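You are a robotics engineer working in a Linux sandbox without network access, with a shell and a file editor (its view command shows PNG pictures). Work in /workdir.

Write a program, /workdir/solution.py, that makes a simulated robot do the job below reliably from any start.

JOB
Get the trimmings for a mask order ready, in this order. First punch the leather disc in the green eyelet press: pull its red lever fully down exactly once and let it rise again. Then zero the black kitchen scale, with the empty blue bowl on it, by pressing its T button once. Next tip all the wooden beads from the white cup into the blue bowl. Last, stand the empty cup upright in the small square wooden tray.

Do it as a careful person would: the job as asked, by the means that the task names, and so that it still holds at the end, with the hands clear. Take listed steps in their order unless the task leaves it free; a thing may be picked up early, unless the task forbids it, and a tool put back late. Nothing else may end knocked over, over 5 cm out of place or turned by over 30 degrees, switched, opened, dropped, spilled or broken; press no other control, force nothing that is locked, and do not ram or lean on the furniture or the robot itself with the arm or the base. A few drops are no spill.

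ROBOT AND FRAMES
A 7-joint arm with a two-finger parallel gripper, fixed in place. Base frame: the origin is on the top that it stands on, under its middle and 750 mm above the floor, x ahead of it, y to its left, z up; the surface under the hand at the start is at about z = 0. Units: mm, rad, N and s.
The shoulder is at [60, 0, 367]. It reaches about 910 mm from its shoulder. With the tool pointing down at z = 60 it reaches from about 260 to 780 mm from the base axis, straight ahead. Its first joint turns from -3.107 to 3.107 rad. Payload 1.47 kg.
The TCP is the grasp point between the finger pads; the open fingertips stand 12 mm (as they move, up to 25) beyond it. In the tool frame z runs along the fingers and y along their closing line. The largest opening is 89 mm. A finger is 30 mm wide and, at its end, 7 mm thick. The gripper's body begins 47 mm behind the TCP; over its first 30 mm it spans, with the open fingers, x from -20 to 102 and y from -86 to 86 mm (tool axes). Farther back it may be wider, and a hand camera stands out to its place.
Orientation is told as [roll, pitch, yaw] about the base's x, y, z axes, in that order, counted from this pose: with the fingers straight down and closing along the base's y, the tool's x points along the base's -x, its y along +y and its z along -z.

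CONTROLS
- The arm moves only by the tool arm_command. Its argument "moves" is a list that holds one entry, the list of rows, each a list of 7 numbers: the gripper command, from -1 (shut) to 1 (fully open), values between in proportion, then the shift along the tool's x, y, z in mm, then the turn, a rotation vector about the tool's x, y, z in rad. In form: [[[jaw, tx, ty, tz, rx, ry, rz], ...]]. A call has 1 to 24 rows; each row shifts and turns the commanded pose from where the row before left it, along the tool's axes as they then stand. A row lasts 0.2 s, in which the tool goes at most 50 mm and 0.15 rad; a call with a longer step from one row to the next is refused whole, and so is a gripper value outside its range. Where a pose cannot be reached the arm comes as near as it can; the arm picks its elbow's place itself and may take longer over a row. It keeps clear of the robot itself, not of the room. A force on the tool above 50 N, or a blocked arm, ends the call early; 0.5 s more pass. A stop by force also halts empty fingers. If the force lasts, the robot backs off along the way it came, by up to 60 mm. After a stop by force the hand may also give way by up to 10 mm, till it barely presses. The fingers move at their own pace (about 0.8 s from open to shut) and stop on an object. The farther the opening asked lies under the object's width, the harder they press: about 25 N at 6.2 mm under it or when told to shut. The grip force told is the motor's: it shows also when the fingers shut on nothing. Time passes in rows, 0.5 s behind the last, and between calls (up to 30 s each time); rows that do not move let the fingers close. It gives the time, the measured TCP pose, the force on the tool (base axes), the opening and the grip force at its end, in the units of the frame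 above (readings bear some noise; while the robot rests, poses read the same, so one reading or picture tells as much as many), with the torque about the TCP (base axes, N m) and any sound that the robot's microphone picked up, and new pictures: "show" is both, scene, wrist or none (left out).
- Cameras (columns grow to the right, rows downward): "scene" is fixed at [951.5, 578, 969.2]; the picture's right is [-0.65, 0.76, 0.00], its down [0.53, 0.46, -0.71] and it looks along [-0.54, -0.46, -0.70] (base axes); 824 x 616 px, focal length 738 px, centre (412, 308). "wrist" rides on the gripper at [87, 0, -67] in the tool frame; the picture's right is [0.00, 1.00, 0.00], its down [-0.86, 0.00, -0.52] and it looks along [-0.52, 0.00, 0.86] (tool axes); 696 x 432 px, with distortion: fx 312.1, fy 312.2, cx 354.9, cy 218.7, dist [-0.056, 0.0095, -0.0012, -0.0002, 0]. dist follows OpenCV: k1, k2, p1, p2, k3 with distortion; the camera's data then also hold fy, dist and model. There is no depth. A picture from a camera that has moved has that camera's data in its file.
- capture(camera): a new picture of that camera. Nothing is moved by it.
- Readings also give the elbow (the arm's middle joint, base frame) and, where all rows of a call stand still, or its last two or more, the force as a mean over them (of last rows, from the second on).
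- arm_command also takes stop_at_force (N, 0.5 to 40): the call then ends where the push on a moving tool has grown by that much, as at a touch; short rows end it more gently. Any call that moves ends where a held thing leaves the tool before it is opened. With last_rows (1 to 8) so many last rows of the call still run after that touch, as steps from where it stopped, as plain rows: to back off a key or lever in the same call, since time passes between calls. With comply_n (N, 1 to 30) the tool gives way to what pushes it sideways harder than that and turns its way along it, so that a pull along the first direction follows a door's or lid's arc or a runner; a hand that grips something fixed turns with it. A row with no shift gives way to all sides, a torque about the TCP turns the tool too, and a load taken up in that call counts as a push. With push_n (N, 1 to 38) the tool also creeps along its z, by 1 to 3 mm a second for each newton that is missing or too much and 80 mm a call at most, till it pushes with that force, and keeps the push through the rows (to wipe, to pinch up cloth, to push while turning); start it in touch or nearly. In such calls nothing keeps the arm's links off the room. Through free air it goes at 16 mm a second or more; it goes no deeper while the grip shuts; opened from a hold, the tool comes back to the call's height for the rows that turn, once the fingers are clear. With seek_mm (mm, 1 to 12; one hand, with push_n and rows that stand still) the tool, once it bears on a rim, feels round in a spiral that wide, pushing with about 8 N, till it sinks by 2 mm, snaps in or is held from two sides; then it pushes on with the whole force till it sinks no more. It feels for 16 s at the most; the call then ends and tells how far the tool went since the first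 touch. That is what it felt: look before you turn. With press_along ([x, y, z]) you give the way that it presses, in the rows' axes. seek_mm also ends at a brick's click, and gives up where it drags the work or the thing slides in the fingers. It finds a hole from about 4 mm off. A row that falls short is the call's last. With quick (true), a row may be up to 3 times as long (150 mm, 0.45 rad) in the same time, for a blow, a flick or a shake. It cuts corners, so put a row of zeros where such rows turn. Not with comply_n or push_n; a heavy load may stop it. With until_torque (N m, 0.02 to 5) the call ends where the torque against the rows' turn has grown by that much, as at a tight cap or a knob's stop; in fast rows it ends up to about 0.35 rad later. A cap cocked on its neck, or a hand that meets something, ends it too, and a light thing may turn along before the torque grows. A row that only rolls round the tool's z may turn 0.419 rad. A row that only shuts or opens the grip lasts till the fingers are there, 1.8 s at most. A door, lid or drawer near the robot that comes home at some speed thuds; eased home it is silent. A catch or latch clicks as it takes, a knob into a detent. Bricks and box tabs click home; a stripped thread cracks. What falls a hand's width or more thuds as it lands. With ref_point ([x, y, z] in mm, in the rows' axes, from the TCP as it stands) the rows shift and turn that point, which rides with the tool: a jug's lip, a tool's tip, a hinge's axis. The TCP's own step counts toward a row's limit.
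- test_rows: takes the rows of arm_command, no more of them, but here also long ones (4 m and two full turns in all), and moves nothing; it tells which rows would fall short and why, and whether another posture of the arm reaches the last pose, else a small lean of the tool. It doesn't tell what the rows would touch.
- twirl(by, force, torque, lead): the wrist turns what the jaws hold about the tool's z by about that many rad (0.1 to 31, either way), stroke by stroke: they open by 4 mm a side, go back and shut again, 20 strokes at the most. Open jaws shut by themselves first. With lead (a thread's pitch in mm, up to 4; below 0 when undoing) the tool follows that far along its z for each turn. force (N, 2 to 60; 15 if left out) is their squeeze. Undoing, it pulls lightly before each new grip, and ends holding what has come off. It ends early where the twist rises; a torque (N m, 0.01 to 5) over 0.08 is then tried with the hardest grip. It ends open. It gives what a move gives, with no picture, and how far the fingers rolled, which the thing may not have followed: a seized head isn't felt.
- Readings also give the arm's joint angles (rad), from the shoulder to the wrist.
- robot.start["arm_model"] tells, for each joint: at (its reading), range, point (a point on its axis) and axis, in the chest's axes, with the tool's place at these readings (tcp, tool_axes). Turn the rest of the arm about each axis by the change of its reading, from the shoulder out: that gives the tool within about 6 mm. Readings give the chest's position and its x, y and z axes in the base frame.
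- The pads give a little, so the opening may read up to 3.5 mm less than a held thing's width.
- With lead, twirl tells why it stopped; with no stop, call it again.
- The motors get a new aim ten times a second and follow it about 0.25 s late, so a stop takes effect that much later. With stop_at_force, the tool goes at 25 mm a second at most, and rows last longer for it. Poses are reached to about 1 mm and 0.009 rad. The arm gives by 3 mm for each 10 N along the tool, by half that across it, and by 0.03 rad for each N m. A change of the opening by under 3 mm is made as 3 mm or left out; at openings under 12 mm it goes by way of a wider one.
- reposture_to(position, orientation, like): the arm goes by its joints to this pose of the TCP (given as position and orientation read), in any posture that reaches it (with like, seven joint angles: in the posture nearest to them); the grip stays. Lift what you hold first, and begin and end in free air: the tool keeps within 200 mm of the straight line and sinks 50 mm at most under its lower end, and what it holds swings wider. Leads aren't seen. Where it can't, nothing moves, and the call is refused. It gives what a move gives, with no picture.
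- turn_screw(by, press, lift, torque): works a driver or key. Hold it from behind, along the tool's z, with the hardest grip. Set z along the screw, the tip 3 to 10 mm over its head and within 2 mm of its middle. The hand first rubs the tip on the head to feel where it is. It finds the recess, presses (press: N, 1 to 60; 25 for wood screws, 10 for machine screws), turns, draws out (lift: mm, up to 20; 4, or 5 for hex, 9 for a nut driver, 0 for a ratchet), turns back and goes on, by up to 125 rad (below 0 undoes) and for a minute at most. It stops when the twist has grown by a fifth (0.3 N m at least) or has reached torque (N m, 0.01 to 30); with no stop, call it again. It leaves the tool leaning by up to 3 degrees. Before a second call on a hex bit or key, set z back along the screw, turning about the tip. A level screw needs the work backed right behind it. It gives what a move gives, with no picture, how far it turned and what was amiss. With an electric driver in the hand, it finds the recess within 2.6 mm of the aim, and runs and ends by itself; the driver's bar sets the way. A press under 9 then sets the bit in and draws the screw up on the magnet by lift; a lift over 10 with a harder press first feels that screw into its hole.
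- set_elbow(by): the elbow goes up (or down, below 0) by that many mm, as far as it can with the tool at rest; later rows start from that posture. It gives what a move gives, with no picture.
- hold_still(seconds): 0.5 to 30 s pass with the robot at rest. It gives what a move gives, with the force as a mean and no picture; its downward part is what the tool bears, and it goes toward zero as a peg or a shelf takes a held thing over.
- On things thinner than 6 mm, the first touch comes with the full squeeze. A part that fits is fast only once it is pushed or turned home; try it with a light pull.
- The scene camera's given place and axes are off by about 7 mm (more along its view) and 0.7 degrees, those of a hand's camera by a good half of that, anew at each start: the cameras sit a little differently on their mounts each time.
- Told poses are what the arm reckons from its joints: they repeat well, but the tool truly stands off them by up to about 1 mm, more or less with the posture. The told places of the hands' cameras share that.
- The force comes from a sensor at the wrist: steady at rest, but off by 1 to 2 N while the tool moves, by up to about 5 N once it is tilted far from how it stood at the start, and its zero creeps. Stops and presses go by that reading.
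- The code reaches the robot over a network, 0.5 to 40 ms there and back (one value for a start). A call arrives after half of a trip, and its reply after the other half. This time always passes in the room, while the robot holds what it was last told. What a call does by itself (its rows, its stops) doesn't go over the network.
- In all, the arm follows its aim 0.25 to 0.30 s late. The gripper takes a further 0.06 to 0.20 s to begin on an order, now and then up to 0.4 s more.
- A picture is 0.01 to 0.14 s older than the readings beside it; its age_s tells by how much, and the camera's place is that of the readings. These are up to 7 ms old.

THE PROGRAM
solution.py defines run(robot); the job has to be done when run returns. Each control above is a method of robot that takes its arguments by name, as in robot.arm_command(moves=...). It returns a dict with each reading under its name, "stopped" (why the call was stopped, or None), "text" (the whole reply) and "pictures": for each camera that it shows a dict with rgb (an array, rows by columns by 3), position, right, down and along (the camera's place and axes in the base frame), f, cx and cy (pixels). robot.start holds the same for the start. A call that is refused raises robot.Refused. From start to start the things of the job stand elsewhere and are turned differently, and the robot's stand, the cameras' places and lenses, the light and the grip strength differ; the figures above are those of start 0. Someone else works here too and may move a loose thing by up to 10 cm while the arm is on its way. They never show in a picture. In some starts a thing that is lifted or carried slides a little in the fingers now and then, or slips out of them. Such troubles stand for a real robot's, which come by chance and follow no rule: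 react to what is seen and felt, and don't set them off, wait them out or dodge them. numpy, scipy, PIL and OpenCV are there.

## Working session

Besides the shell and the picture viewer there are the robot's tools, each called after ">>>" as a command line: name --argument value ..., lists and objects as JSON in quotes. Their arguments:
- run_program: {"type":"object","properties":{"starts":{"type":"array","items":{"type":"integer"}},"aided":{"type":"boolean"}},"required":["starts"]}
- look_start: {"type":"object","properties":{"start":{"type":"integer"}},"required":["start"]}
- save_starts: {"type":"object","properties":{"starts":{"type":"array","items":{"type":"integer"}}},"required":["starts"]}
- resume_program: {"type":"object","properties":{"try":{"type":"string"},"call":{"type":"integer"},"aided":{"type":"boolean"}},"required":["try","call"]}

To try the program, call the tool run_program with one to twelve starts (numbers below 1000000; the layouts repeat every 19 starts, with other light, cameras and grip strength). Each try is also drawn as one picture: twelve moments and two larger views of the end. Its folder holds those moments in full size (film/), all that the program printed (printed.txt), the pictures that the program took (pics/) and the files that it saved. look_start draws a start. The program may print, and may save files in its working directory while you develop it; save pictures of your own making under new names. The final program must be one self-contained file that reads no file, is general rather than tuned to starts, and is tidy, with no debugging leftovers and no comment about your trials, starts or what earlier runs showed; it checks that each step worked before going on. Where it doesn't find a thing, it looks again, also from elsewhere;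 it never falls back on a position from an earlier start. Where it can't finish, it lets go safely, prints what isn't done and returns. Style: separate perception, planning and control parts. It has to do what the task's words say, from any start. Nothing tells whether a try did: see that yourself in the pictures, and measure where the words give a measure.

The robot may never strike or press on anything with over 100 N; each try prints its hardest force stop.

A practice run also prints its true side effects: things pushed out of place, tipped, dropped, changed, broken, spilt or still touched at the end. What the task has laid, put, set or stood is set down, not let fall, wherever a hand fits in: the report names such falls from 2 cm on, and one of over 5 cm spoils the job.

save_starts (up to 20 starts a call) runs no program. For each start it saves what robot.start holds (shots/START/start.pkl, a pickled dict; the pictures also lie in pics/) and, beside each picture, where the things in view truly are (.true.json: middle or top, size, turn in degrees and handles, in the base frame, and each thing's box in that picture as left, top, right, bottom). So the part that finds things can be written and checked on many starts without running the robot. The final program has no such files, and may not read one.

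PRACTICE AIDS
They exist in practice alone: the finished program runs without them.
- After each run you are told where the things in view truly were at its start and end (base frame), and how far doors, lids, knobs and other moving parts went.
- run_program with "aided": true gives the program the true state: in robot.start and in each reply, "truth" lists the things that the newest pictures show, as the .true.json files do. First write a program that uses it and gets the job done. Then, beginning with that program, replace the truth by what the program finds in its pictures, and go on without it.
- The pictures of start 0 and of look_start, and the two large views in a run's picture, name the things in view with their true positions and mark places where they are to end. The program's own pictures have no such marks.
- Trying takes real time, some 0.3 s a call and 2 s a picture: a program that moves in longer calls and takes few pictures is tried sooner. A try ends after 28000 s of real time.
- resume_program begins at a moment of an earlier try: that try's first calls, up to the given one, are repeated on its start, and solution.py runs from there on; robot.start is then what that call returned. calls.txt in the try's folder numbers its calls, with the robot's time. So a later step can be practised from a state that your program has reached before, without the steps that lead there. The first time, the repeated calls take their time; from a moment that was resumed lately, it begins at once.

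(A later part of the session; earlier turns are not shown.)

>>> run_program --starts '[3,5,6,7,8,11,12,13,15]' --aided true

```text
start 3: the program ran to its end; ended at 0 s after 0 calls; force stops 0; side effects: none; picture: runs/009_start3/film.png
truly, at the start (base frame, mm): press lever middle [500.0, 254.0, 224.0], turned to -0.0 degrees (shut 0.0, open 65.0); kitchen scale tare button middle [585.0, -206.0, 19.0], slid to -0.0 (shut 0.0, open 2.0); bead cup middle [551.0, 107.0, 30.0], turned -65.0 degrees; sorting bowl middle [530.0, -102.0, 41.0], turned 0.0 degrees; wooden tray top [610.0, -428.0, 4.0], turned 152.0 degrees
truly, at the end (base frame, mm): press lever middle [500.0, 254.0, 224.0], turned to -0.0 degrees (shut 0.0, open 65.0); kitchen scale tare button middle [585.0, -206.0, 19.0], slid to -0.0 (shut 0.0, open 2.0); bead cup middle [551.0, 107.0, 30.0], turned -65.0 degrees; sorting bowl middle [530.0, -102.0, 41.0], turned 0.0 degrees; wooden tray top [610.0, -428.0, 4.0], turned 152.0 degrees
truly, parts that move: press lever turns from 0 (shut) to 65 (open) degrees: -0 at the start, -0 to -0 on the way, -0 at the end; kitchen scale tare button slides from 0 (shut) to 2 (open) mm: -0 at the start, -0 to -0 on the way, -0 at the end
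Stopped: no clear way to another posture. Not done: find the things; punch the leather disc; zero the scale; tip the beads into the bowl; stand the cup in the tray.

start 5: the program ran to its end; ended at 10 s after 9 calls; force stops 0; side effects: none; picture: runs/009_start5/film.png
truly, at the start (base frame, mm): press lever middle [386.0, 392.0, 224.0], turned to -0.0 degrees (shut 0.0, open 65.0); kitchen scale tare button middle [771.0, 126.0, 19.0], slid to -0.0 (shut 0.0, open 2.0); bead cup middle [373.0, 242.0, 30.0], turned -121.0 degrees; sorting bowl middle [659.0, 161.0, 41.0], turned 45.0 degrees; wooden tray top [839.0, 13.0, 4.0], turned 85.0 degrees; press ram middle [396.0, 382.0, 109.0], slid to -0.0 (shut 0.0, open 24.0)
truly, at the end (base frame, mm): press lever middle [386.0, 392.0, 224.0], turned to -0.0 degrees (shut 0.0, open 65.0); kitchen scale tare button middle [771.0, 126.0, 19.0], slid to -0.0 (shut 0.0, open 2.0); bead cup middle [373.0, 242.0, 30.0], turned -121.0 degrees; sorting bowl middle [659.0, 161.0, 41.0], turned 45.0 degrees; wooden tray top [839.0, 13.0, 4.0], turned 85.0 degrees
truly, parts that move: press lever turns from 0 (shut) to 65 (open) degrees: -0 at the start, -0 to -0 on the way, -0 at the end; kitchen scale tare button slides from 0 (shut) to 2 (open) mm: -0 at the start, -0 to -0 on the way, -0 at the end; press ram slides from 0 (shut) to 24 (open) mm: -0 at the start, -0 to -0 on the way, -0 at the end
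Stopped: no clear way to another posture. Not done: find the things; punch the leather disc; zero the scale; tip the beads into the bowl; stand the cup in the tray.

start 6: the program ran to its end; ended at 12 s after 10 calls; force stops 0; side effects: none; picture: runs/009_start6/film.png
truly, at the start (base frame, mm): press lever middle [421.0, 357.0, 224.0], turned to -0.0 degrees (shut 0.0, open 65.0); kitchen scale tare button middle [807.0, 91.0, 19.0], slid to -0.0 (shut 0.0, open 2.0); bead cup middle [316.0, 259.0, 30.0], turned -150.0 degrees; sorting bowl middle [694.0, 126.0, 41.0], turned 45.0 degrees; wooden tray top [899.0, -26.0, 4.0], turned -54.0 degrees
truly, at the end (base frame, mm): press lever middle [421.0, 357.0, 224.0], turned to -0.0 degrees (shut 0.0, open 65.0); kitchen scale tare button middle [807.0, 91.0, 19.0], slid to -0.0 (shut 0.0, open 2.0); bead cup middle [316.0, 259.0, 30.0], turned -150.0 degrees; sorting bowl middle [694.0, 126.0, 41.0], turned 45.0 degrees; wooden tray top [899.0, -26.0, 4.0], turned -54.0 degrees
truly, parts that move: press lever turns from 0 (shut) to 65 (open) degrees: -0 at the start, -0 to -0 on the way, -0 at the end; kitchen scale tare button slides from 0 (shut) to 2 (open) mm: -0 at the start, -0 to -0 on the way, -0 at the end; press ram slides from 0 (shut) to 24 (open) mm: -0 at the start, -0 to -0 on the way, -0 at the end
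Stopped: no clear way to another posture. Not done: find the things; punch the leather disc; zero the scale; tip the beads into the bowl; stand the cup in the tray.

start 7: the program ran to its end; ended at 0 s after 0 calls; force stops 0; side effects: none; picture: runs/009_start7/film.png
truly, at the start (base frame, mm): press lever middle [386.0, 392.0, 224.0], turned to -0.0 degrees (shut 0.0, open 65.0); kitchen scale tare button middle [771.0, 126.0, 19.0], slid to -0.0 (shut 0.0, open 2.0); bead cup middle [238.0, 269.0, 30.0], turned 163.0 degrees; sorting bowl middle [659.0, 161.0, 41.0], turned 45.0 degrees; wooden tray top [612.0, -225.0, 4.0], turned -58.0 degrees
truly, at the end (base frame, mm): press lever middle [386.0, 392.0, 224.0], turned to -0.0 degrees (shut 0.0, open 65.0); kitchen scale tare button middle [771.0, 126.0, 19.0], slid to -0.0 (shut 0.0, open 2.0); bead cup middle [238.0, 269.0, 30.0], turned 163.0 degrees; sorting bowl middle [659.0, 161.0, 41.0], turned 45.0 degrees; wooden tray top [612.0, -225.0, 4.0], turned -58.0 degrees
truly, parts that move: press lever turns from 0 (shut) to 65 (open) degrees: -0 at the start, -0 to -0 on the way, -0 at the end; kitchen scale tare button slides from 0 (shut) to 2 (open) mm: -0 at the start, -0 to -0 on the way, -0 at the end
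Stopped: no clear way to another posture. Not done: find the things; punch the leather disc; zero the scale; tip the beads into the bowl; stand the cup in the tray.

start 8: the program ran to its end; ended at 0 s after 0 calls; force stops 0; side effects: none; picture: runs/009_start8/film.png
truly, at the start (base frame, mm): press lever middle [386.0, 392.0, 224.0], turned to -0.0 degrees (shut 0.0, open 65.0); kitchen scale tare button middle [771.0, 126.0, 19.0], slid to -0.0 (shut 0.0, open 2.0); bead cup middle [502.0, 266.0, 30.0], turned -49.0 degrees; sorting bowl middle [659.0, 161.0, 41.0], turned 45.0 degrees; wooden tray top [689.0, -108.0, 4.0], turned 19.0 degrees
truly, at the end (base frame, mm): press lever middle [386.0, 392.0, 224.0], turned to -0.0 degrees (shut 0.0, open 65.0); kitchen scale tare button middle [771.0, 126.0, 19.0], slid to -0.0 (shut 0.0, open 2.0); bead cup middle [502.0, 266.0, 30.0], turned -49.0 degrees; sorting bowl middle [659.0, 161.0, 41.0], turned 45.0 degrees; wooden tray top [689.0, -108.0, 4.0], turned 19.0 degrees
truly, parts that move: press lever turns from 0 (shut) to 65 (open) degrees: -0 at the start, -0 to -0 on the way, -0 at the end; kitchen scale tare button slides from 0 (shut) to 2 (open) mm: -0 at the start, -0 to -0 on the way, -0 at the end
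Stopped: no clear way to another posture. Not done: find the things; punch the leather disc; zero the scale; tip the beads into the bowl; stand the cup in the tray.

start 11: the program ran to its end; ended at 0 s after 0 calls; force stops 0; side effects: none; picture: runs/009_start11/film.png
truly, at the start (base frame, mm): press lever middle [386.0, 392.0, 224.0], turned to -0.0 degrees (shut 0.0, open 65.0); kitchen scale tare button middle [771.0, 126.0, 19.0], slid to -0.0 (shut 0.0, open 2.0); bead cup middle [586.0, 308.0, 30.0], turned 153.0 degrees; sorting bowl middle [659.0, 161.0, 41.0], turned 45.0 degrees; wooden tray top [870.0, -74.0, 4.0], turned -27.0 degrees
truly, at the end (base frame, mm): press lever middle [386.0, 392.0, 224.0], turned to -0.0 degrees (shut 0.0, open 65.0); kitchen scale tare button middle [771.0, 126.0, 19.0], slid to -0.0 (shut 0.0, open 2.0); bead cup middle [586.0, 308.0, 30.0], turned 153.0 degrees; sorting bowl middle [659.0, 161.0, 41.0], turned 45.0 degrees; wooden tray top [870.0, -74.0, 4.0], turned -27.0 degrees
truly, parts that move: press lever turns from 0 (shut) to 65 (open) degrees: -0 at the start, -0 to -0 on the way, -0 at the end; kitchen scale tare button slides from 0 (shut) to 2 (open) mm: -0 at the start, -0 to -0 on the way, -0 at the end
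Stopped: no clear way to another posture. Not done: find the things; punch the leather disc; zero the scale; tip the beads into the bowl; stand the cup in the tray.

start 12: the program ran to its end; ended at 9 s after 9 calls; force stops 0; side effects: none; picture: runs/009_start12/film.png
truly, at the start (base frame, mm): press lever middle [500.0, 254.0, 224.0], turned to -0.0 degrees (shut 0.0, open 65.0); kitchen scale tare button middle [585.0, -206.0, 19.0], slid to -0.0 (shut 0.0, open 2.0); bead cup middle [456.0, 146.0, 30.0], turned -26.0 degrees; sorting bowl middle [530.0, -102.0, 41.0], turned 0.0 degrees; wooden tray top [344.0, -400.0, 4.0], turned 153.0 degrees
truly, at the end (base frame, mm): press lever middle [500.0, 254.0, 224.0], turned to -0.0 degrees (shut 0.0, open 65.0); kitchen scale tare button middle [585.0, -206.0, 19.0], slid to -0.0 (shut 0.0, open 2.0); bead cup middle [456.0, 146.0, 30.0], turned -26.0 degrees; sorting bowl middle [530.0, -102.0, 41.0], turned 0.0 degrees; wooden tray top [344.0, -400.0, 4.0], turned 153.0 degrees
truly, parts that move: press lever turns from 0 (shut) to 65 (open) degrees: -0 at the start, -0 to -0 on the way, -0 at the end; kitchen scale tare button slides from 0 (shut) to 2 (open) mm: -0 at the start, -0 to -0 on the way, -0 at the end; press ram slides from 0 (shut) to 24 (open) mm: -0 at the start, -0 to -0 on the way, -0 at the end
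Stopped: no clear way to another posture. Not done: find the things; punch the leather disc; zero the scale; tip the beads into the bowl; stand the cup in the tray.

start 13: the program ran to its end; ended at 9 s after 9 calls; force stops 0; side effects: none; picture: runs/009_start13/film.png
truly, at the start (base frame, mm): press lever middle [500.0, 254.0, 224.0], turned to -0.0 degrees (shut 0.0, open 65.0); kitchen scale tare button middle [585.0, -206.0, 19.0], slid to -0.0 (shut 0.0, open 2.0); bead cup middle [419.0, 196.0, 30.0], turned -52.0 degrees; sorting bowl middle [530.0, -102.0, 41.0], turned 0.0 degrees; wooden tray top [620.0, -317.0, 4.0], turned -43.0 degrees
truly, at the end (base frame, mm): press lever middle [500.0, 254.0, 224.0], turned to -0.0 degrees (shut 0.0, open 65.0); kitchen scale tare button middle [585.0, -206.0, 19.0], slid to -0.0 (shut 0.0, open 2.0); bead cup middle [419.0, 196.0, 30.0], turned -52.0 degrees; sorting bowl middle [530.0, -102.0, 41.0], turned 0.0 degrees; wooden tray top [620.0, -317.0, 4.0], turned -43.0 degrees
truly, parts that move: press lever turns from 0 (shut) to 65 (open) degrees: -0 at the start, -0 to -0 on the way, -0 at the end; kitchen scale tare button slides from 0 (shut) to 2 (open) mm: -0 at the start, -0 to -0 on the way, -0 at the end; press ram slides from 0 (shut) to 24 (open) mm: -0 at the start, -0 to -0 on the way, -0 at the end
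Stopped: no clear way to another posture. Not done: find the things; punch the leather disc; zero the scale; tip the beads into the bowl; stand the cup in the tray.

start 15: the program ran to its end; ended at 8 s after 8 calls; force stops 0; side effects: none; picture: runs/009_start15/film.png
truly, at the start (base frame, mm): press lever middle [386.0, 392.0, 224.0], turned to -0.0 degrees (shut 0.0, open 65.0); kitchen scale tare button middle [771.0, 127.0, 19.0], slid to -0.0 (shut 0.0, open 2.0); bead cup middle [506.0, 343.0, 30.0], turned 7.0 degrees; sorting bowl middle [659.0, 161.0, 41.0], turned 45.0 degrees; wooden tray top [680.0, -223.0, 4.0], turned 112.0 degrees; press ram middle [396.0, 382.0, 109.0], slid to -0.0 (shut 0.0, open 24.0)
truly, at the end (base frame, mm): press lever middle [386.0, 392.0, 224.0], turned to -0.0 degrees (shut 0.0, open 65.0); kitchen scale tare button middle [771.0, 127.0, 19.0], slid to -0.0 (shut 0.0, open 2.0); bead cup middle [506.0, 343.0, 30.0], turned 7.0 degrees; sorting bowl middle [659.0, 161.0, 41.0], turned 45.0 degrees; wooden tray top [680.0, -223.0, 4.0], turned 112.0 degrees
truly, parts that move: press lever turns from 0 (shut) to 65 (open) degrees: -0 at the start, -0 to -0 on the way, -0 at the end; kitchen scale tare button slides from 0 (shut) to 2 (open) mm: -0 at the start, -0 to -0 on the way, -0 at the end; press ram slides from 0 (shut) to 24 (open) mm: -0 at the start, -0 to -0 on the way, -0 at the end
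Stopped: no clear way to another posture. Not done: find the things; punch the leather disc; zero the scale; tip the beads into the bowl; stand the cup in the tray.
```

```bash
cd /workdir && wc -l parts/*.py && cat parts/0_head.py parts/1_see.py
```

```text
  136 parts/0_head.py
  313 parts/1_see.py
  100 parts/2_see.py
  379 parts/3_plan.py
  381 parts/4_control.py
 1309 total
"""Get the trimmings for a mask order ready.

Pull the eyelet press's lever, zero the scale, tip the beads into the bowl and stand
the cup in the tray. Lengths are in mm, angles in rad; a pose is (position, axes).
"""
import math
from collections import namedtuple
from itertools import product

import cv2
import numpy as np
from scipy.optimize import least_squares
from scipy.spatial import cKDTree
from scipy.spatial.transform import Rotation

# ======================================================================================
# Geometry, and the sizes of things
# ======================================================================================

DEG = math.pi / 180
UP = np.array([0.0, 0.0, 1.0])
TOOL_AT_ZERO = np.diag([-1.0, 1.0, -1.0])
SHOULDER = np.array([60.0, 0.0, 367.0])
FULL_OPENING = 89.0
SHUT_FINGERTIP = np.array([-15.5, 0.0, 25.0])   # its lowest edge when the tool leans

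# The press: origin under the lever's pivot, x the way the lever is pulled.
PIVOT_HEIGHT = 165.0
LEVER_UP, LEVER_DOWN = 15 * DEG, 80 * DEG       # from the vertical
HANDLE_SPAN, HANDLE_RADIUS = (121.0, 216.0), 11.7
LEVER_BAR = (-12, 12), (-12, 12), (0, 223)      # boxes are spans of x, y and z
PRESS_PLATE = (-97, 68), (-48, 48), (0, 14)
PRESS_FRAME = [((-80, -40), (-18, 18), (14, 145)), ((-80, 48), (-18, 18), (105, 145)),
               ((12, 48), (-18, 18), (14, 105)), ((-26, 26), (-18, 18), (140, 191))]

# The scale: origin in the middle of its display, x away from the bowl.
SCALE_HEIGHT = 18.0
SCALE_BODY = (-198, 22), (-85, 85), (0, SCALE_HEIGHT)
BUTTON = np.array([0.0, 55.5, 21.0])

BOWL_RADIUS, BOWL_RIM = 55.0, 64.0
CUP_RADIUS, CUP_FOOT_RADIUS, CUP_HEIGHT = 33.0, 26.0, 60.0
TRAY_SIDE, TRAY_FLOOR, TRAY_RIM = 105.0, 4.0, 12.0

# How the cup sits in the hand: its rim's middle in the tool frame, and the tool's tilt
# at which it is upright.
Hold = namedtuple("Hold", "rim tilt")


class Setback(Exception):
    """A step did not go as it should."""


def turned(vector):
    return Rotation.from_rotvec(vector).as_matrix()


def turn_between(axes, other):
    """Rotation vector from one set of axes to another, told in the first."""
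    return Rotation.from_matrix(axes.T @ other).as_rotvec()


def heading(azimuth):
    return np.array([math.cos(azimuth), math.sin(azimuth), 0.0])


def bearing(point):
    """Azimuth of a point as seen from the shoulder."""
    return math.atan2(point[1] - SHOULDER[1], point[0] - SHOULDER[0])


def wrapped(angle):
    return (angle + math.pi) % (2 * math.pi) - math.pi


def apart(a, b):
    """Level distance of two points."""
    return math.hypot(a[0] - b[0], a[1] - b[1])


def at_height(point, z):
    return np.array([point[0], point[1], z], float)


def lean(azimuth, tilt):
    """Tool axes with the fingers `tilt` off straight down toward `azimuth`, camera on top."""
    return turned(UP * azimuth) @ turned([0, -tilt, 0]) @ np.diag([1.0, -1.0, -1.0])


def shifted(pose, by):
    return pose[0] + by, pose[1]


def placed(points, place):
    """Points of a thing in the base frame; place is (x, y, yaw)."""
    c, s = math.cos(place[2]), math.sin(place[2])
    return np.asarray(points) @ np.array([[c, s, 0], [-s, c, 0], [0, 0, 1]]) + at_height(place, 0)


def subdivide(poses, shift, turn):
    """Positions and axes along straight moves through the poses, in steps no longer than given."""
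    points, axes = [np.array([poses[0][0]])], [np.array([poses[0][1]])]
    for (p0, r0), (p1, r1) in zip(poses, poses[1:]):
        vector = turn_between(r0, r1)
        count = max(1, math.ceil(max(np.linalg.norm(p1 - p0) / shift, np.linalg.norm(vector) / turn)))
        share = np.arange(1, count + 1)[:, None] / count
        points.append(p0 + share * (p1 - p0))
        axes.append(r0 @ turned(share * vector))
    return np.concatenate(points), np.concatenate(axes)


def ring(radius, z, count=40):
    angles = np.arange(count) * 2 * math.pi / count
    return np.column_stack([radius * np.cos(angles), radius * np.sin(angles), np.full(count, z)])


def slab(length, width, z, corner, middle=0.0):
    """Outline of a rectangle with rounded corners, counter-clockwise."""
    arcs = []
    for k, (sx, sy) in enumerate([(1, 1), (-1, 1), (-1, -1), (1, -1)]):
        centre = np.array([middle + sx * (length / 2 - corner), sy * (width / 2 - corner), z])
        arcs += [centre + corner * heading((k + part) * math.pi / 2) for part in (0, 1 / 3, 2 / 3, 1)]
    return np.array(arcs)


def block(xs, ys, zs, step=None):
    """Corners of a box or, with a step, points that fill it."""
    spans = [np.linspace(a, b, math.ceil((b - a) / step) + 1 if step else 2) for a, b in (xs, ys, zs)]
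    return np.stack(np.meshgrid(*spans), -1).reshape(-1, 3)


def on_lever(points, angle=LEVER_UP):
    """Points told along the lever (z from the pivot outward) in the press's frame."""
    return np.asarray(points) @ turned([0, angle, 0]).T + UP * PIVOT_HEIGHT


# ======================================================================================
# Perception
# ======================================================================================

WORK_AREA = ((100.0, 1020.0), (-600.0, 600.0))
OUTLINE_SAMPLES = 60

# A part is a convex body, the mix of red, green and blue in which it stands out, the share
# of its outline that has to be in view, and the convex bodies that may hide it.
Part = namedtuple("Part", "vertices mix needed screens", defaults=[0.6, ()])
# A kind of thing: its top outline, the turn after which that repeats (0 if round), its parts,
# and the range of (mix - grey) / grey in which the colour of its first part lies.
Kind = namedtuple("Kind", "name top period parts tint")
Sighting = namedtuple("Sighting", "place support")

GREY, RED, TEAL, BLUE, WOOD = (1 / 3, 1 / 3, 1 / 3), (2, -2, 0), (-1, 2, 0), (-1, 0, 2), (2, 0, -1)
PLATE_TOP, TRAY_TOP = slab(162, 95, 13.5, 5, middle=-14.5), slab(TRAY_SIDE, TRAY_SIDE, TRAY_RIM, 11)
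DISPLAY_TOP = slab(25, 61, SCALE_HEIGHT + 0.5, 0.5)
HANDLE = Part(on_lever(np.vstack([ring(HANDLE_RADIUS, z, 16) for z in HANDLE_SPAN])), RED)
CUP_BODY = np.vstack([ring(CUP_RADIUS, CUP_HEIGHT), ring(CUP_FOOT_RADIUS, 0)])
BOWL_BODY = np.vstack([ring(BOWL_RADIUS, BOWL_RIM), ring(48, 42), ring(24, SCALE_HEIGHT)])

PLATE = Part(np.vstack([PLATE_TOP, PLATE_TOP * [1, 1, 0.2]]), TEAL, 0.5,
             [block(*solid) for solid in PRESS_FRAME] + [on_lever(block(*LEVER_BAR))])

PRESS = Kind("press", PLATE_TOP, 2 * math.pi, [PLATE, HANDLE], (0.03, 9))
BOWL = Kind("bowl", ring(BOWL_RADIUS, BOWL_RIM), 0, [Part(BOWL_BODY, BLUE)], (0.03, 9))
CUP = Kind("cup", ring(CUP_RADIUS, CUP_HEIGHT), 0, [Part(CUP_BODY, GREY)], (-1, 1))
TRAY = Kind("tray", TRAY_TOP, math.pi / 2,
            [Part(np.vstack([TRAY_TOP, slab(97, 97, 0, 9)]), WOOD)], (0.12, 9))
DISPLAY = Kind("scale's display", DISPLAY_TOP, math.pi, [Part(DISPLAY_TOP, GREY, 0.95)], (-1, 1))


def hand_bodies(opening):
    """Convex bodies, in the tool frame, of what the hand's camera sees of the hand."""
    bodies = [block((-25, 25), (-55, 55), (-60, -47))]
    inner, tip = opening / 2, 25 - 13 * (opening / FULL_OPENING) ** 2
    for side in (1, -1):
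        knuckle = block((-15, 15), (inner, inner + 20), (tip - 55, tip - 40))
        bodies.append(block((-16, 16), (inner, inner + 11), (tip - 45, tip)) * [1, side, 1])
        bodies.append(np.vstack([knuckle, block((-12, 12), (25, 86), (-65, -58))]) * [1, side, 1])
    return bodies


class View:
    """One picture of the hand's camera, with the pose that the tool had."""

    def __init__(self, picture, tool, opening):
        self.rgb = np.asarray(picture["rgb"], np.float32)
        self.tool, self.opening = tool, opening
        left, _, right = np.linalg.svd(np.array([picture[k] for k in ("right", "down", "along")], float))
        self.told = np.array(picture["position"], float), left @ right
        self.origin, self.axes = self.told
        self.focal = np.array([picture["f"], picture.get("fy", picture["f"])], float)
        self.centre = np.array([picture["cx"], picture["cy"]], float)
        self.distortion = np.array(picture.get("dist", np.zeros(5)), float)
        self.channels = {}
        self.clear = np.ones(self.rgb.shape[:2], np.uint8)
        for body in hand_bodies(opening):
            self.hide(body @ tool[1].T + tool[0], 11)

    def correct(self, mount):
        """Apply the mount's error: a shift in mm and a turn in mrad, in the camera's axes."""
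        self.origin = self.told[0] + mount[:3] @ self.told[1]
        self.axes = turned(mount[3:] * 1e-3) @ self.told[1]

    def project(self, points):
        local = (np.asarray(points, float) - self.origin) @ self.axes.T
        depth = np.maximum(local[..., 2], 1e-3)
        x, y = np.clip(local[..., 0] / depth, -2, 2), np.clip(local[..., 1] / depth, -2, 2)
        k1, k2, p1, p2, k3 = self.distortion
        r2 = x * x + y * y
        gain = 1 + r2 * (k1 + r2 * (k2 + r2 * k3))
        bent = [x * gain + 2 * p1 * x * y + p2 * (r2 + 2 * x * x), y * gain + p1 * (r2 + 2 * y * y) + 2 * p2 * x * y]
        return np.stack(bent, -1) * self.focal + self.centre

    def on_level(self, pixels, z):
        """Where the rays through the pixels meet the height z."""
        bent = ((pixels - self.centre) / self.focal).reshape(-1, 1, 2)
        flat = cv2.undistortPoints(bent, np.eye(3), self.distortion).reshape(-1, 2)
        rays = np.column_stack([flat, np.ones(len(flat))]) @ self.axes
        return self.origin + rays * ((z - self.origin[2]) / rays[:, 2:])

    def cover(self, body, margin):
        """Mask of the pixels that a convex body covers."""
        mask = np.zeros(self.clear.shape, np.uint8)
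        hull = cv2.convexHull(np.round(self.project(body)).astype(np.int32))
        cv2.fillConvexPoly(mask, hull, 1)
        cv2.polylines(mask, [hull], True, 1, 2 * margin + 1)
        return mask

    def hide(self, body, margin):
        self.clear[self.cover(body, margin) > 0] = 0

    def channel(self, mix):
        if mix not in self.channels:
            mixed = np.maximum(self.rgb @ np.array(mix, np.float32), 0)
            self.channels[mix] = cv2.GaussianBlur(mixed, (0, 0), 0.6)
        return self.channels[mix]

    @staticmethod
    def sample(image, pixels, how=cv2.INTER_LINEAR):
        grid = np.atleast_2d(pixels[..., 0]).astype(np.float32), np.atleast_2d(pixels[..., 1]).astype(np.float32)
        return cv2.remap(image, *grid, how).reshape(pixels.shape[:-1] + image.shape[2:])

    def shows(self, pixels):
        inside = np.all((pixels > 2) & (pixels < np.array(self.clear.shape[::-1]) - 3), -1)
        return inside & (self.sample(self.clear, pixels, cv2.INTER_NEAREST) > 0)

    def from_above(self, mix, grid):
        """The picture laid on a grid of points, and where it shows them."""
        pixels = self.project(grid)
        return self.sample(self.channel(mix), pixels), self.shows(pixels)


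def level_grid(area, z, step):
    xs, ys = np.meshgrid(np.arange(*area[0], step), np.arange(*area[1], step))
    return np.stack([xs, ys, np.full(xs.shape, float(z))], -1)


def around(point, radius):
    return (point[0] - radius, point[0] + radius), (point[1] - radius, point[1] + radius)


def contrast(inside, outside):
    return (inside - outside) / (inside + outside + 20)


# ---- The camera's mount, from the table's pattern as several views show it ----

def table_pattern(view, grid):
    """Band-passed top view of the table, and where nothing else is in it."""
    light, shown = view.from_above(GREY, grid)
    light = np.log(light + 8)
    pattern = cv2.GaussianBlur(light, (0, 0), 1) - cv2.GaussianBlur(light, (0, 0), 7)
    steep = np.linalg.norm(grid[..., :2] - view.origin[:2], axis=-1) < 1.3 * view.origin[2]
    return pattern, shown & steep & (np.abs(pattern) < 0.45)


def pattern_shifts(first, second, reach, half=18):
    """Rows of (column, row, column shift, row shift) for patches found in both patterns."""
    usable = cv2.erode((first[1] & second[1]).astype(np.uint8), np.ones((2 * half + 1,) * 2, np.uint8))
    wide, found = half + reach, []
    for row, col in product(*(range(wide, size - wide, 20) for size in usable.shape)):
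        if not usable[row, col]:
            continue
        match = cv2.matchTemplate(second[0][row - wide:row + wide + 1, col - wide:col + wide + 1],
                                  first[0][row - half:row + half + 1, col - half:col + half + 1],
                                  cv2.TM_CCOEFF_NORMED)
        _, peak, _, (x, y) = cv2.minMaxLoc(match)
        if peak < 0.7 or not (0 < x < 2 * reach and 0 < y < 2 * reach):
            continue
        before, after = match[[y, y - 1], [x - 1, x]], match[[y, y + 1], [x + 1, x]]
        sharpness = 2 * peak - before - after
        if sharpness.min() > 0.01:
            found.append([col, row, *(np.array([x, y]) - reach + (after - before) / (2 * sharpness))])
    return np.array(found).reshape(-1, 4)


def fit_mount(views, mount, reaches):
    """The mount error with which the views agree best on the table."""
    step = 1.5
    grid = level_grid(WORK_AREA, 0, step)
    for reach in reaches:
        for view in views:
            view.correct(mount)
        patterns, pairs = [table_pattern(view, grid) for view in views], []
        for i, j in product(range(len(views)), repeat=2):
            shifts = pattern_shifts(patterns[i], patterns[j], reach) if i < j else ()
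            if len(shifts):
                here = grid[shifts[:, 1].astype(int), shifts[:, 0].astype(int)]
                there = here + np.pad(shifts[:, 2:] * step, ((0, 0), (0, 1)))
                pairs.append((views[i], views[i].project(here), views[j], views[j].project(there)))

        def misfit(error):
            for view in views:
                view.correct(error)
            gaps = [(a.on_level(u, 0) - b.on_level(v, 0))[:, :2].ravel() for a, u, b, v in pairs]
            return np.concatenate(gaps + [error / [3, 3, 3, 5, 5, 5]])

        for scale in (3.0, 0.8):
            mount = least_squares(misfit, mount, loss="cauchy", f_scale=scale).x
    for view in views:
        view.correct(mount)
    return mount


# ---- Finding things by their outlines ----

def along_outline(corners, count):
    """Even samples of a convex polygon: the corners beside each, its share between them, its normal."""
    edges = np.roll(corners, -1, 0) - corners
    lengths = np.linalg.norm(edges, axis=1) + 1e-9
    ends = np.cumsum(lengths)
    way = (np.arange(count) + 0.5) / count * ends[-1]
    k = np.searchsorted(ends, way)
    normals = edges[k][:, ::-1] * [1, -1] / lengths[k, None]
    normals *= np.sign(np.sum(normals * (corners[k] - corners.mean(0)), 1))[:, None]
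    return k, (k + 1) % len(corners), (1 - (ends[k] - way) / lengths[k])[:, None], normals


def outline_votes(view, kind, area, step, keep):
    """The places at which most of the kind's top outline is brighter inside than outside."""
    grid = level_grid(area, kind.top[0, 2], step)
    light, shown = view.from_above(kind.parts[0].mix, grid)
    a, b, share, normals = along_outline(kind.top[:, :2], 32)
    points = kind.top[a, :2] * (1 - share) + kind.top[b, :2] * share
    pad = math.ceil(np.linalg.norm(points, axis=1).max() / step) + 4
    padded = np.pad(np.where(shown, light, np.nan), pad, constant_values=np.nan)
    rows, cols = light.shape
    best, best_yaw = np.zeros(light.shape), np.zeros(light.shape)
    for yaw in np.arange(0, kind.period or 1e-3, 6 * DEG):
        axes = turned(UP * yaw)[:2, :2]
        votes = np.zeros(light.shape, np.float32)
        for point, normal in zip(points @ axes.T / step + pad, normals @ axes.T):
            (x0, y0), (x1, y1) = np.round([point - 1.4 * normal, point + 1.6 * normal]).astype(int)
            edge = contrast(padded[y0:y0 + rows, x0:x0 + cols], padded[y1:y1 + rows, x1:x1 + cols])
            votes += np.where(np.isnan(edge), 0.06, np.clip(edge, 0, 0.3))
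        best_yaw[votes > best] = yaw
        best = np.maximum(best, votes)
    places = []
    for _ in range(keep):
        row, col = np.unravel_index(best.argmax(), best.shape)
        if best[row, col] < 0.3 * 0.3 * len(points):
            break
        places.append(np.array([*grid[row, col, :2], best_yaw[row, col]]))
        cv2.circle(best, (int(col), int(row)), int(20 / step), 0, -1)
    return places


def seek_edges(view, part, to_base, reach):
    """Silhouette points of a part that the view shows, with the edges found within reach of them."""
    pixels = view.project(to_base(part.vertices))
    hull = cv2.convexHull(pixels.astype(np.float32), returnPoints=False)[:, 0]
    a, b, share, normals = along_outline(pixels[hull], OUTLINE_SAMPLES)
    points = part.vertices[hull[a]] * (1 - share) + part.vertices[hull[b]] * share
    expected = view.project(to_base(points))
    offsets = np.arange(-reach - 1.5, reach + 1.6, 0.25)
    lines = expected[:, None] + offsets[:, None] * normals[:, None]
    shown = view.shows(lines[:, [0, len(offsets) // 2, -1]]).all(1)
    for body in part.screens:
        shown &= view.sample(view.cover(to_base(body), 3), expected, cv2.INTER_NEAREST) == 0
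    light = view.sample(view.channel(part.mix), lines)
    inside, outside, offsets = light[:, :-12], light[:, 12:], offsets[6:-6]
    pick = ((inside - outside) / np.sqrt(inside + outside + 20) * (1 - 0.3 * (offsets / reach) ** 2)).argmax(1)
    strong = contrast(inside, outside)[np.arange(len(pick)), pick] > 0.08
    good = shown & strong & (np.abs(offsets[pick]) < reach)
    return points[good], (expected + offsets[pick, None] * normals)[good], normals[good], shown.sum()


def fit_parts(views, parts, mover, values, stiffness=0.01, reaches=(9, 5, 3)):
    """Fit the values from which mover(points, values) puts the parts into the base frame.

    The stiffness holds them to those given. Also gives, for each part, the share of its
    outline that edges bear out.
    """
    start = np.array(values, float)
    for reach in reaches:
        found = [(k, view, *seek_edges(view, part, lambda p: mover(p, values), reach))
                 for view, (k, part) in product(views, enumerate(parts))]

        def gaps(trial):
            return [np.sum((view.project(mover(points, trial)) - edges) * normals, 1)
                    for _, view, points, edges, normals, _ in found]

        values = least_squares(lambda trial: np.concatenate(gaps(trial) + [(trial - start) * stiffness]),
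                               values, loss="cauchy", x_scale="jac", max_nfev=12).x
    borne, shown = np.zeros(len(parts)), np.zeros(len(parts))
    for (k, view, *_, count), gap in zip(found, gaps(values)):
        size = np.ptp(view.project(mover(parts[k].vertices, values)), axis=0).min()
        borne[k] += np.sum(np.abs(gap) < 1.2 + 0.006 * size)
        shown[k] += count
    return values, borne / np.maximum(shown, [part.needed * OUTLINE_SAMPLES for part in parts])


def tint(views, kind, place):
    """How much the colour just inside the kind's top outline leans toward its mix."""
    middle = kind.top.mean(0)
    points = placed(np.vstack([middle + (kind.top - middle) * share for share in (0.7, 0.85)]), place)
    values = []
    for view in views:
        pixels = view.project(points)
        colours = view.sample(view.rgb, pixels)[view.shows(pixels)]
        values += list(colours @ kind.parts[0].mix / (colours.mean(1) + 1) - 1)
    return np.percentile(values, 65) if values else -9


def examine(views, kind, place):
    """Fit a kind of thing near a place; the support is 0 if it has the wrong colour."""
    values, support = fit_parts(views, kind.parts, lambda points, v: placed(points, v) + UP * v[3],
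                                np.r_[place, 0], stiffness=np.array([0.01, 0.01, 0.01, 0.4]))
    place = values[:3]
    fitting = abs(values[3]) < 8 and kind.tint[0] < tint(views, kind, place) < kind.tint[1]
    return Sighting(place, support.min() * fitting)


def search(views, kind, area=WORK_AREA, step=3.0, least=0.6):
    """The place (x, y, yaw) of the best match for a kind of thing, or None."""
    tried, best = [], Sighting(None, least)
    for view in views:
        for place in outline_votes(view, kind, area, step, keep=4):
            turns = (0, math.pi) if kind is PRESS else (0,)
            for turn in turns:
                middle = kind.top.mean(0)
                guess = np.array([*(placed(middle, place) - placed(middle, [0, 0, place[2] + turn]))[:2],
                                  place[2] + turn])
                if any(apart(guess, other) < 5 and abs(wrapped(guess[2] - other[2])) < 0.1 for other in tried):
                    continue
                tried.append(guess)
                best = max(best, examine(views, kind, guess), key=lambda sighting: sighting.support)
    return best.place
```

```bash
cd /workdir && cat parts/2_see.py
```

```text
def relocate(views, kind, place):
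    """Where a thing is now that was at the given place; None if the views don't show it."""
    sighting = examine(views, kind, place)
    if sighting.support > 0.8:
        return sighting.place
    found = search(views, kind, around(place, 190), 1.5 if kind is DISPLAY else 2.5, max(0.6, sighting.support))
    return sighting.place if found is None and sighting.support > 0.6 else found


# ---- Closer looks: the lever, the display and the cup in the hand ----

def lever_is_up(views, press):
    shift, support = fit_parts(views, [HANDLE], lambda points, by: placed(points, press + [*by, 0]), np.zeros(2))
    return support[0] > 0.5 and np.linalg.norm(shift) < 10


def facing_away(display, bowl):
    """The display's place with its x axis pointing away from the bowl."""
    flipped = (display[:2] - bowl[:2]) @ heading(display[2])[:2] < 0
    return display + [0, 0, math.pi * flipped]


def reads_zero(view, display):
    """Whether the text is as short as "0 g"; None if it can't be made out."""
    step = 0.5
    light, shown = view.from_above(GREY, placed(level_grid(((-8, 5), (-27, 27)), SCALE_HEIGHT, step), display))
    paper = cv2.dilate(light, np.ones((25, 25), np.uint8))
    darkness = 1 - light.min(1) / (paper.max(1) + 1)
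    if not shown.all() or darkness.max() < 0.15:
        return None
    inked = np.flatnonzero(darkness > 0.5 * darkness.max())
    span, middle = (inked[-1] - inked[0]) * step, (inked[-1] + inked[0]) / 2 * step - 27
    return bool(span < 36) if span > 24 and abs(middle) < 3.5 else None


def held_points(points, hold, tool):
    """Points of the held cup in the base frame."""
    return ((points - UP * CUP_HEIGHT) @ lean(0, hold.tilt) + hold.rim) @ tool[1].T + tool[0]


def measure_hold(view, hold):
    """How the cup sits between the fingers; None if its rim isn't seen there."""
    def mover(points, rim):
        return held_points(points, Hold(rim, hold.tilt), view.tool)

    rim, support = fit_parts([view], [Part(CUP_BODY, GREY, 0.4)], mover, hold.rim, reaches=(24, 12, 6, 3))
    return Hold(rim, hold.tilt) if support[0] > 0.6 else None


def beads_in_cup(view, hold):
    """Whether anything of a bead's size, coloured or dark, shows inside the held cup."""
    inside = view.cover(held_points(ring(CUP_RADIUS - 7, CUP_HEIGHT), hold, view.tool), 0)
    rgb, grey = cv2.GaussianBlur(view.rgb, (0, 0), 1.5), cv2.GaussianBlur(view.channel(GREY), (0, 0), 1.5)
    warmth = (rgb[..., 0] - rgb[..., 2]) / (rgb[..., 0] + 25)
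    dark = grey + 8 < 0.66 * (cv2.morphologyEx(grey, cv2.MORPH_CLOSE, disc(35)) + 8)
    spots = ((warmth > 0.45) | dark) * inside * view.clear
    return bool(cv2.morphologyEx(spots, cv2.MORPH_OPEN, disc(9)).any())


# ---- Whatever else stands on the table ----

def disc(size):
    return cv2.getStructuringElement(cv2.MORPH_ELLIPSE, (size, size))


def thing_bodies(kind, place):
    """Convex bodies that make up a thing."""
    if kind is PRESS:
        bodies = [block(*PRESS_PLATE)] + PLATE.screens
    else:
        bodies = [block(*SCALE_BODY) if kind is DISPLAY else kind.parts[0].vertices]
    return [placed(body, place) for body in bodies]


def clutter_heights(views, known, grid):
    """Over each point of the grid, the height at which the views agree on some edge; 0 for the table."""
    levels, edges = np.arange(0, 91, 6), []
    for view in views:
        light = np.log(view.channel(GREY) + 20)
        unknown = np.max([view.cover(body, 8) for body in known], 0) == 0
        edges.append(np.where(unknown, cv2.GaussianBlur(light, (0, 0), 1) - cv2.GaussianBlur(light, (0, 0), 4), np.nan))
    agreement = []
    for z in levels:
        laid = []
        for view, image in zip(views, edges):
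            pixels = view.project(grid + UP * z)
            steep = np.linalg.norm(grid[..., :2] - view.origin[:2], axis=-1) < 1.1 * view.origin[2]
            laid.append(np.where(view.shows(pixels) & steep, view.sample(image, pixels), np.nan))
        count, total, power = np.sum(~np.isnan(laid), 0), np.nansum(laid, 0), np.nansum(np.square(laid), 0)
        shared = (total ** 2 - power) / np.maximum(count - 1, 1) * (count >= 3)
        agreement.append(cv2.blur(shared, (7, 7)) / (cv2.blur(power, (7, 7)) + 0.01))
    agreement = np.array(agreement)
    raised = (agreement.max(0) > 0.5) & (agreement.max(0) > agreement[:2].max(0) + 0.15)
    return levels[agreement.argmax(0)] * cv2.morphologyEx(raised.astype(np.uint8), cv2.MORPH_OPEN, disc(3))


def clutter_points(views, known):
    return np.zeros((0, 3))
```

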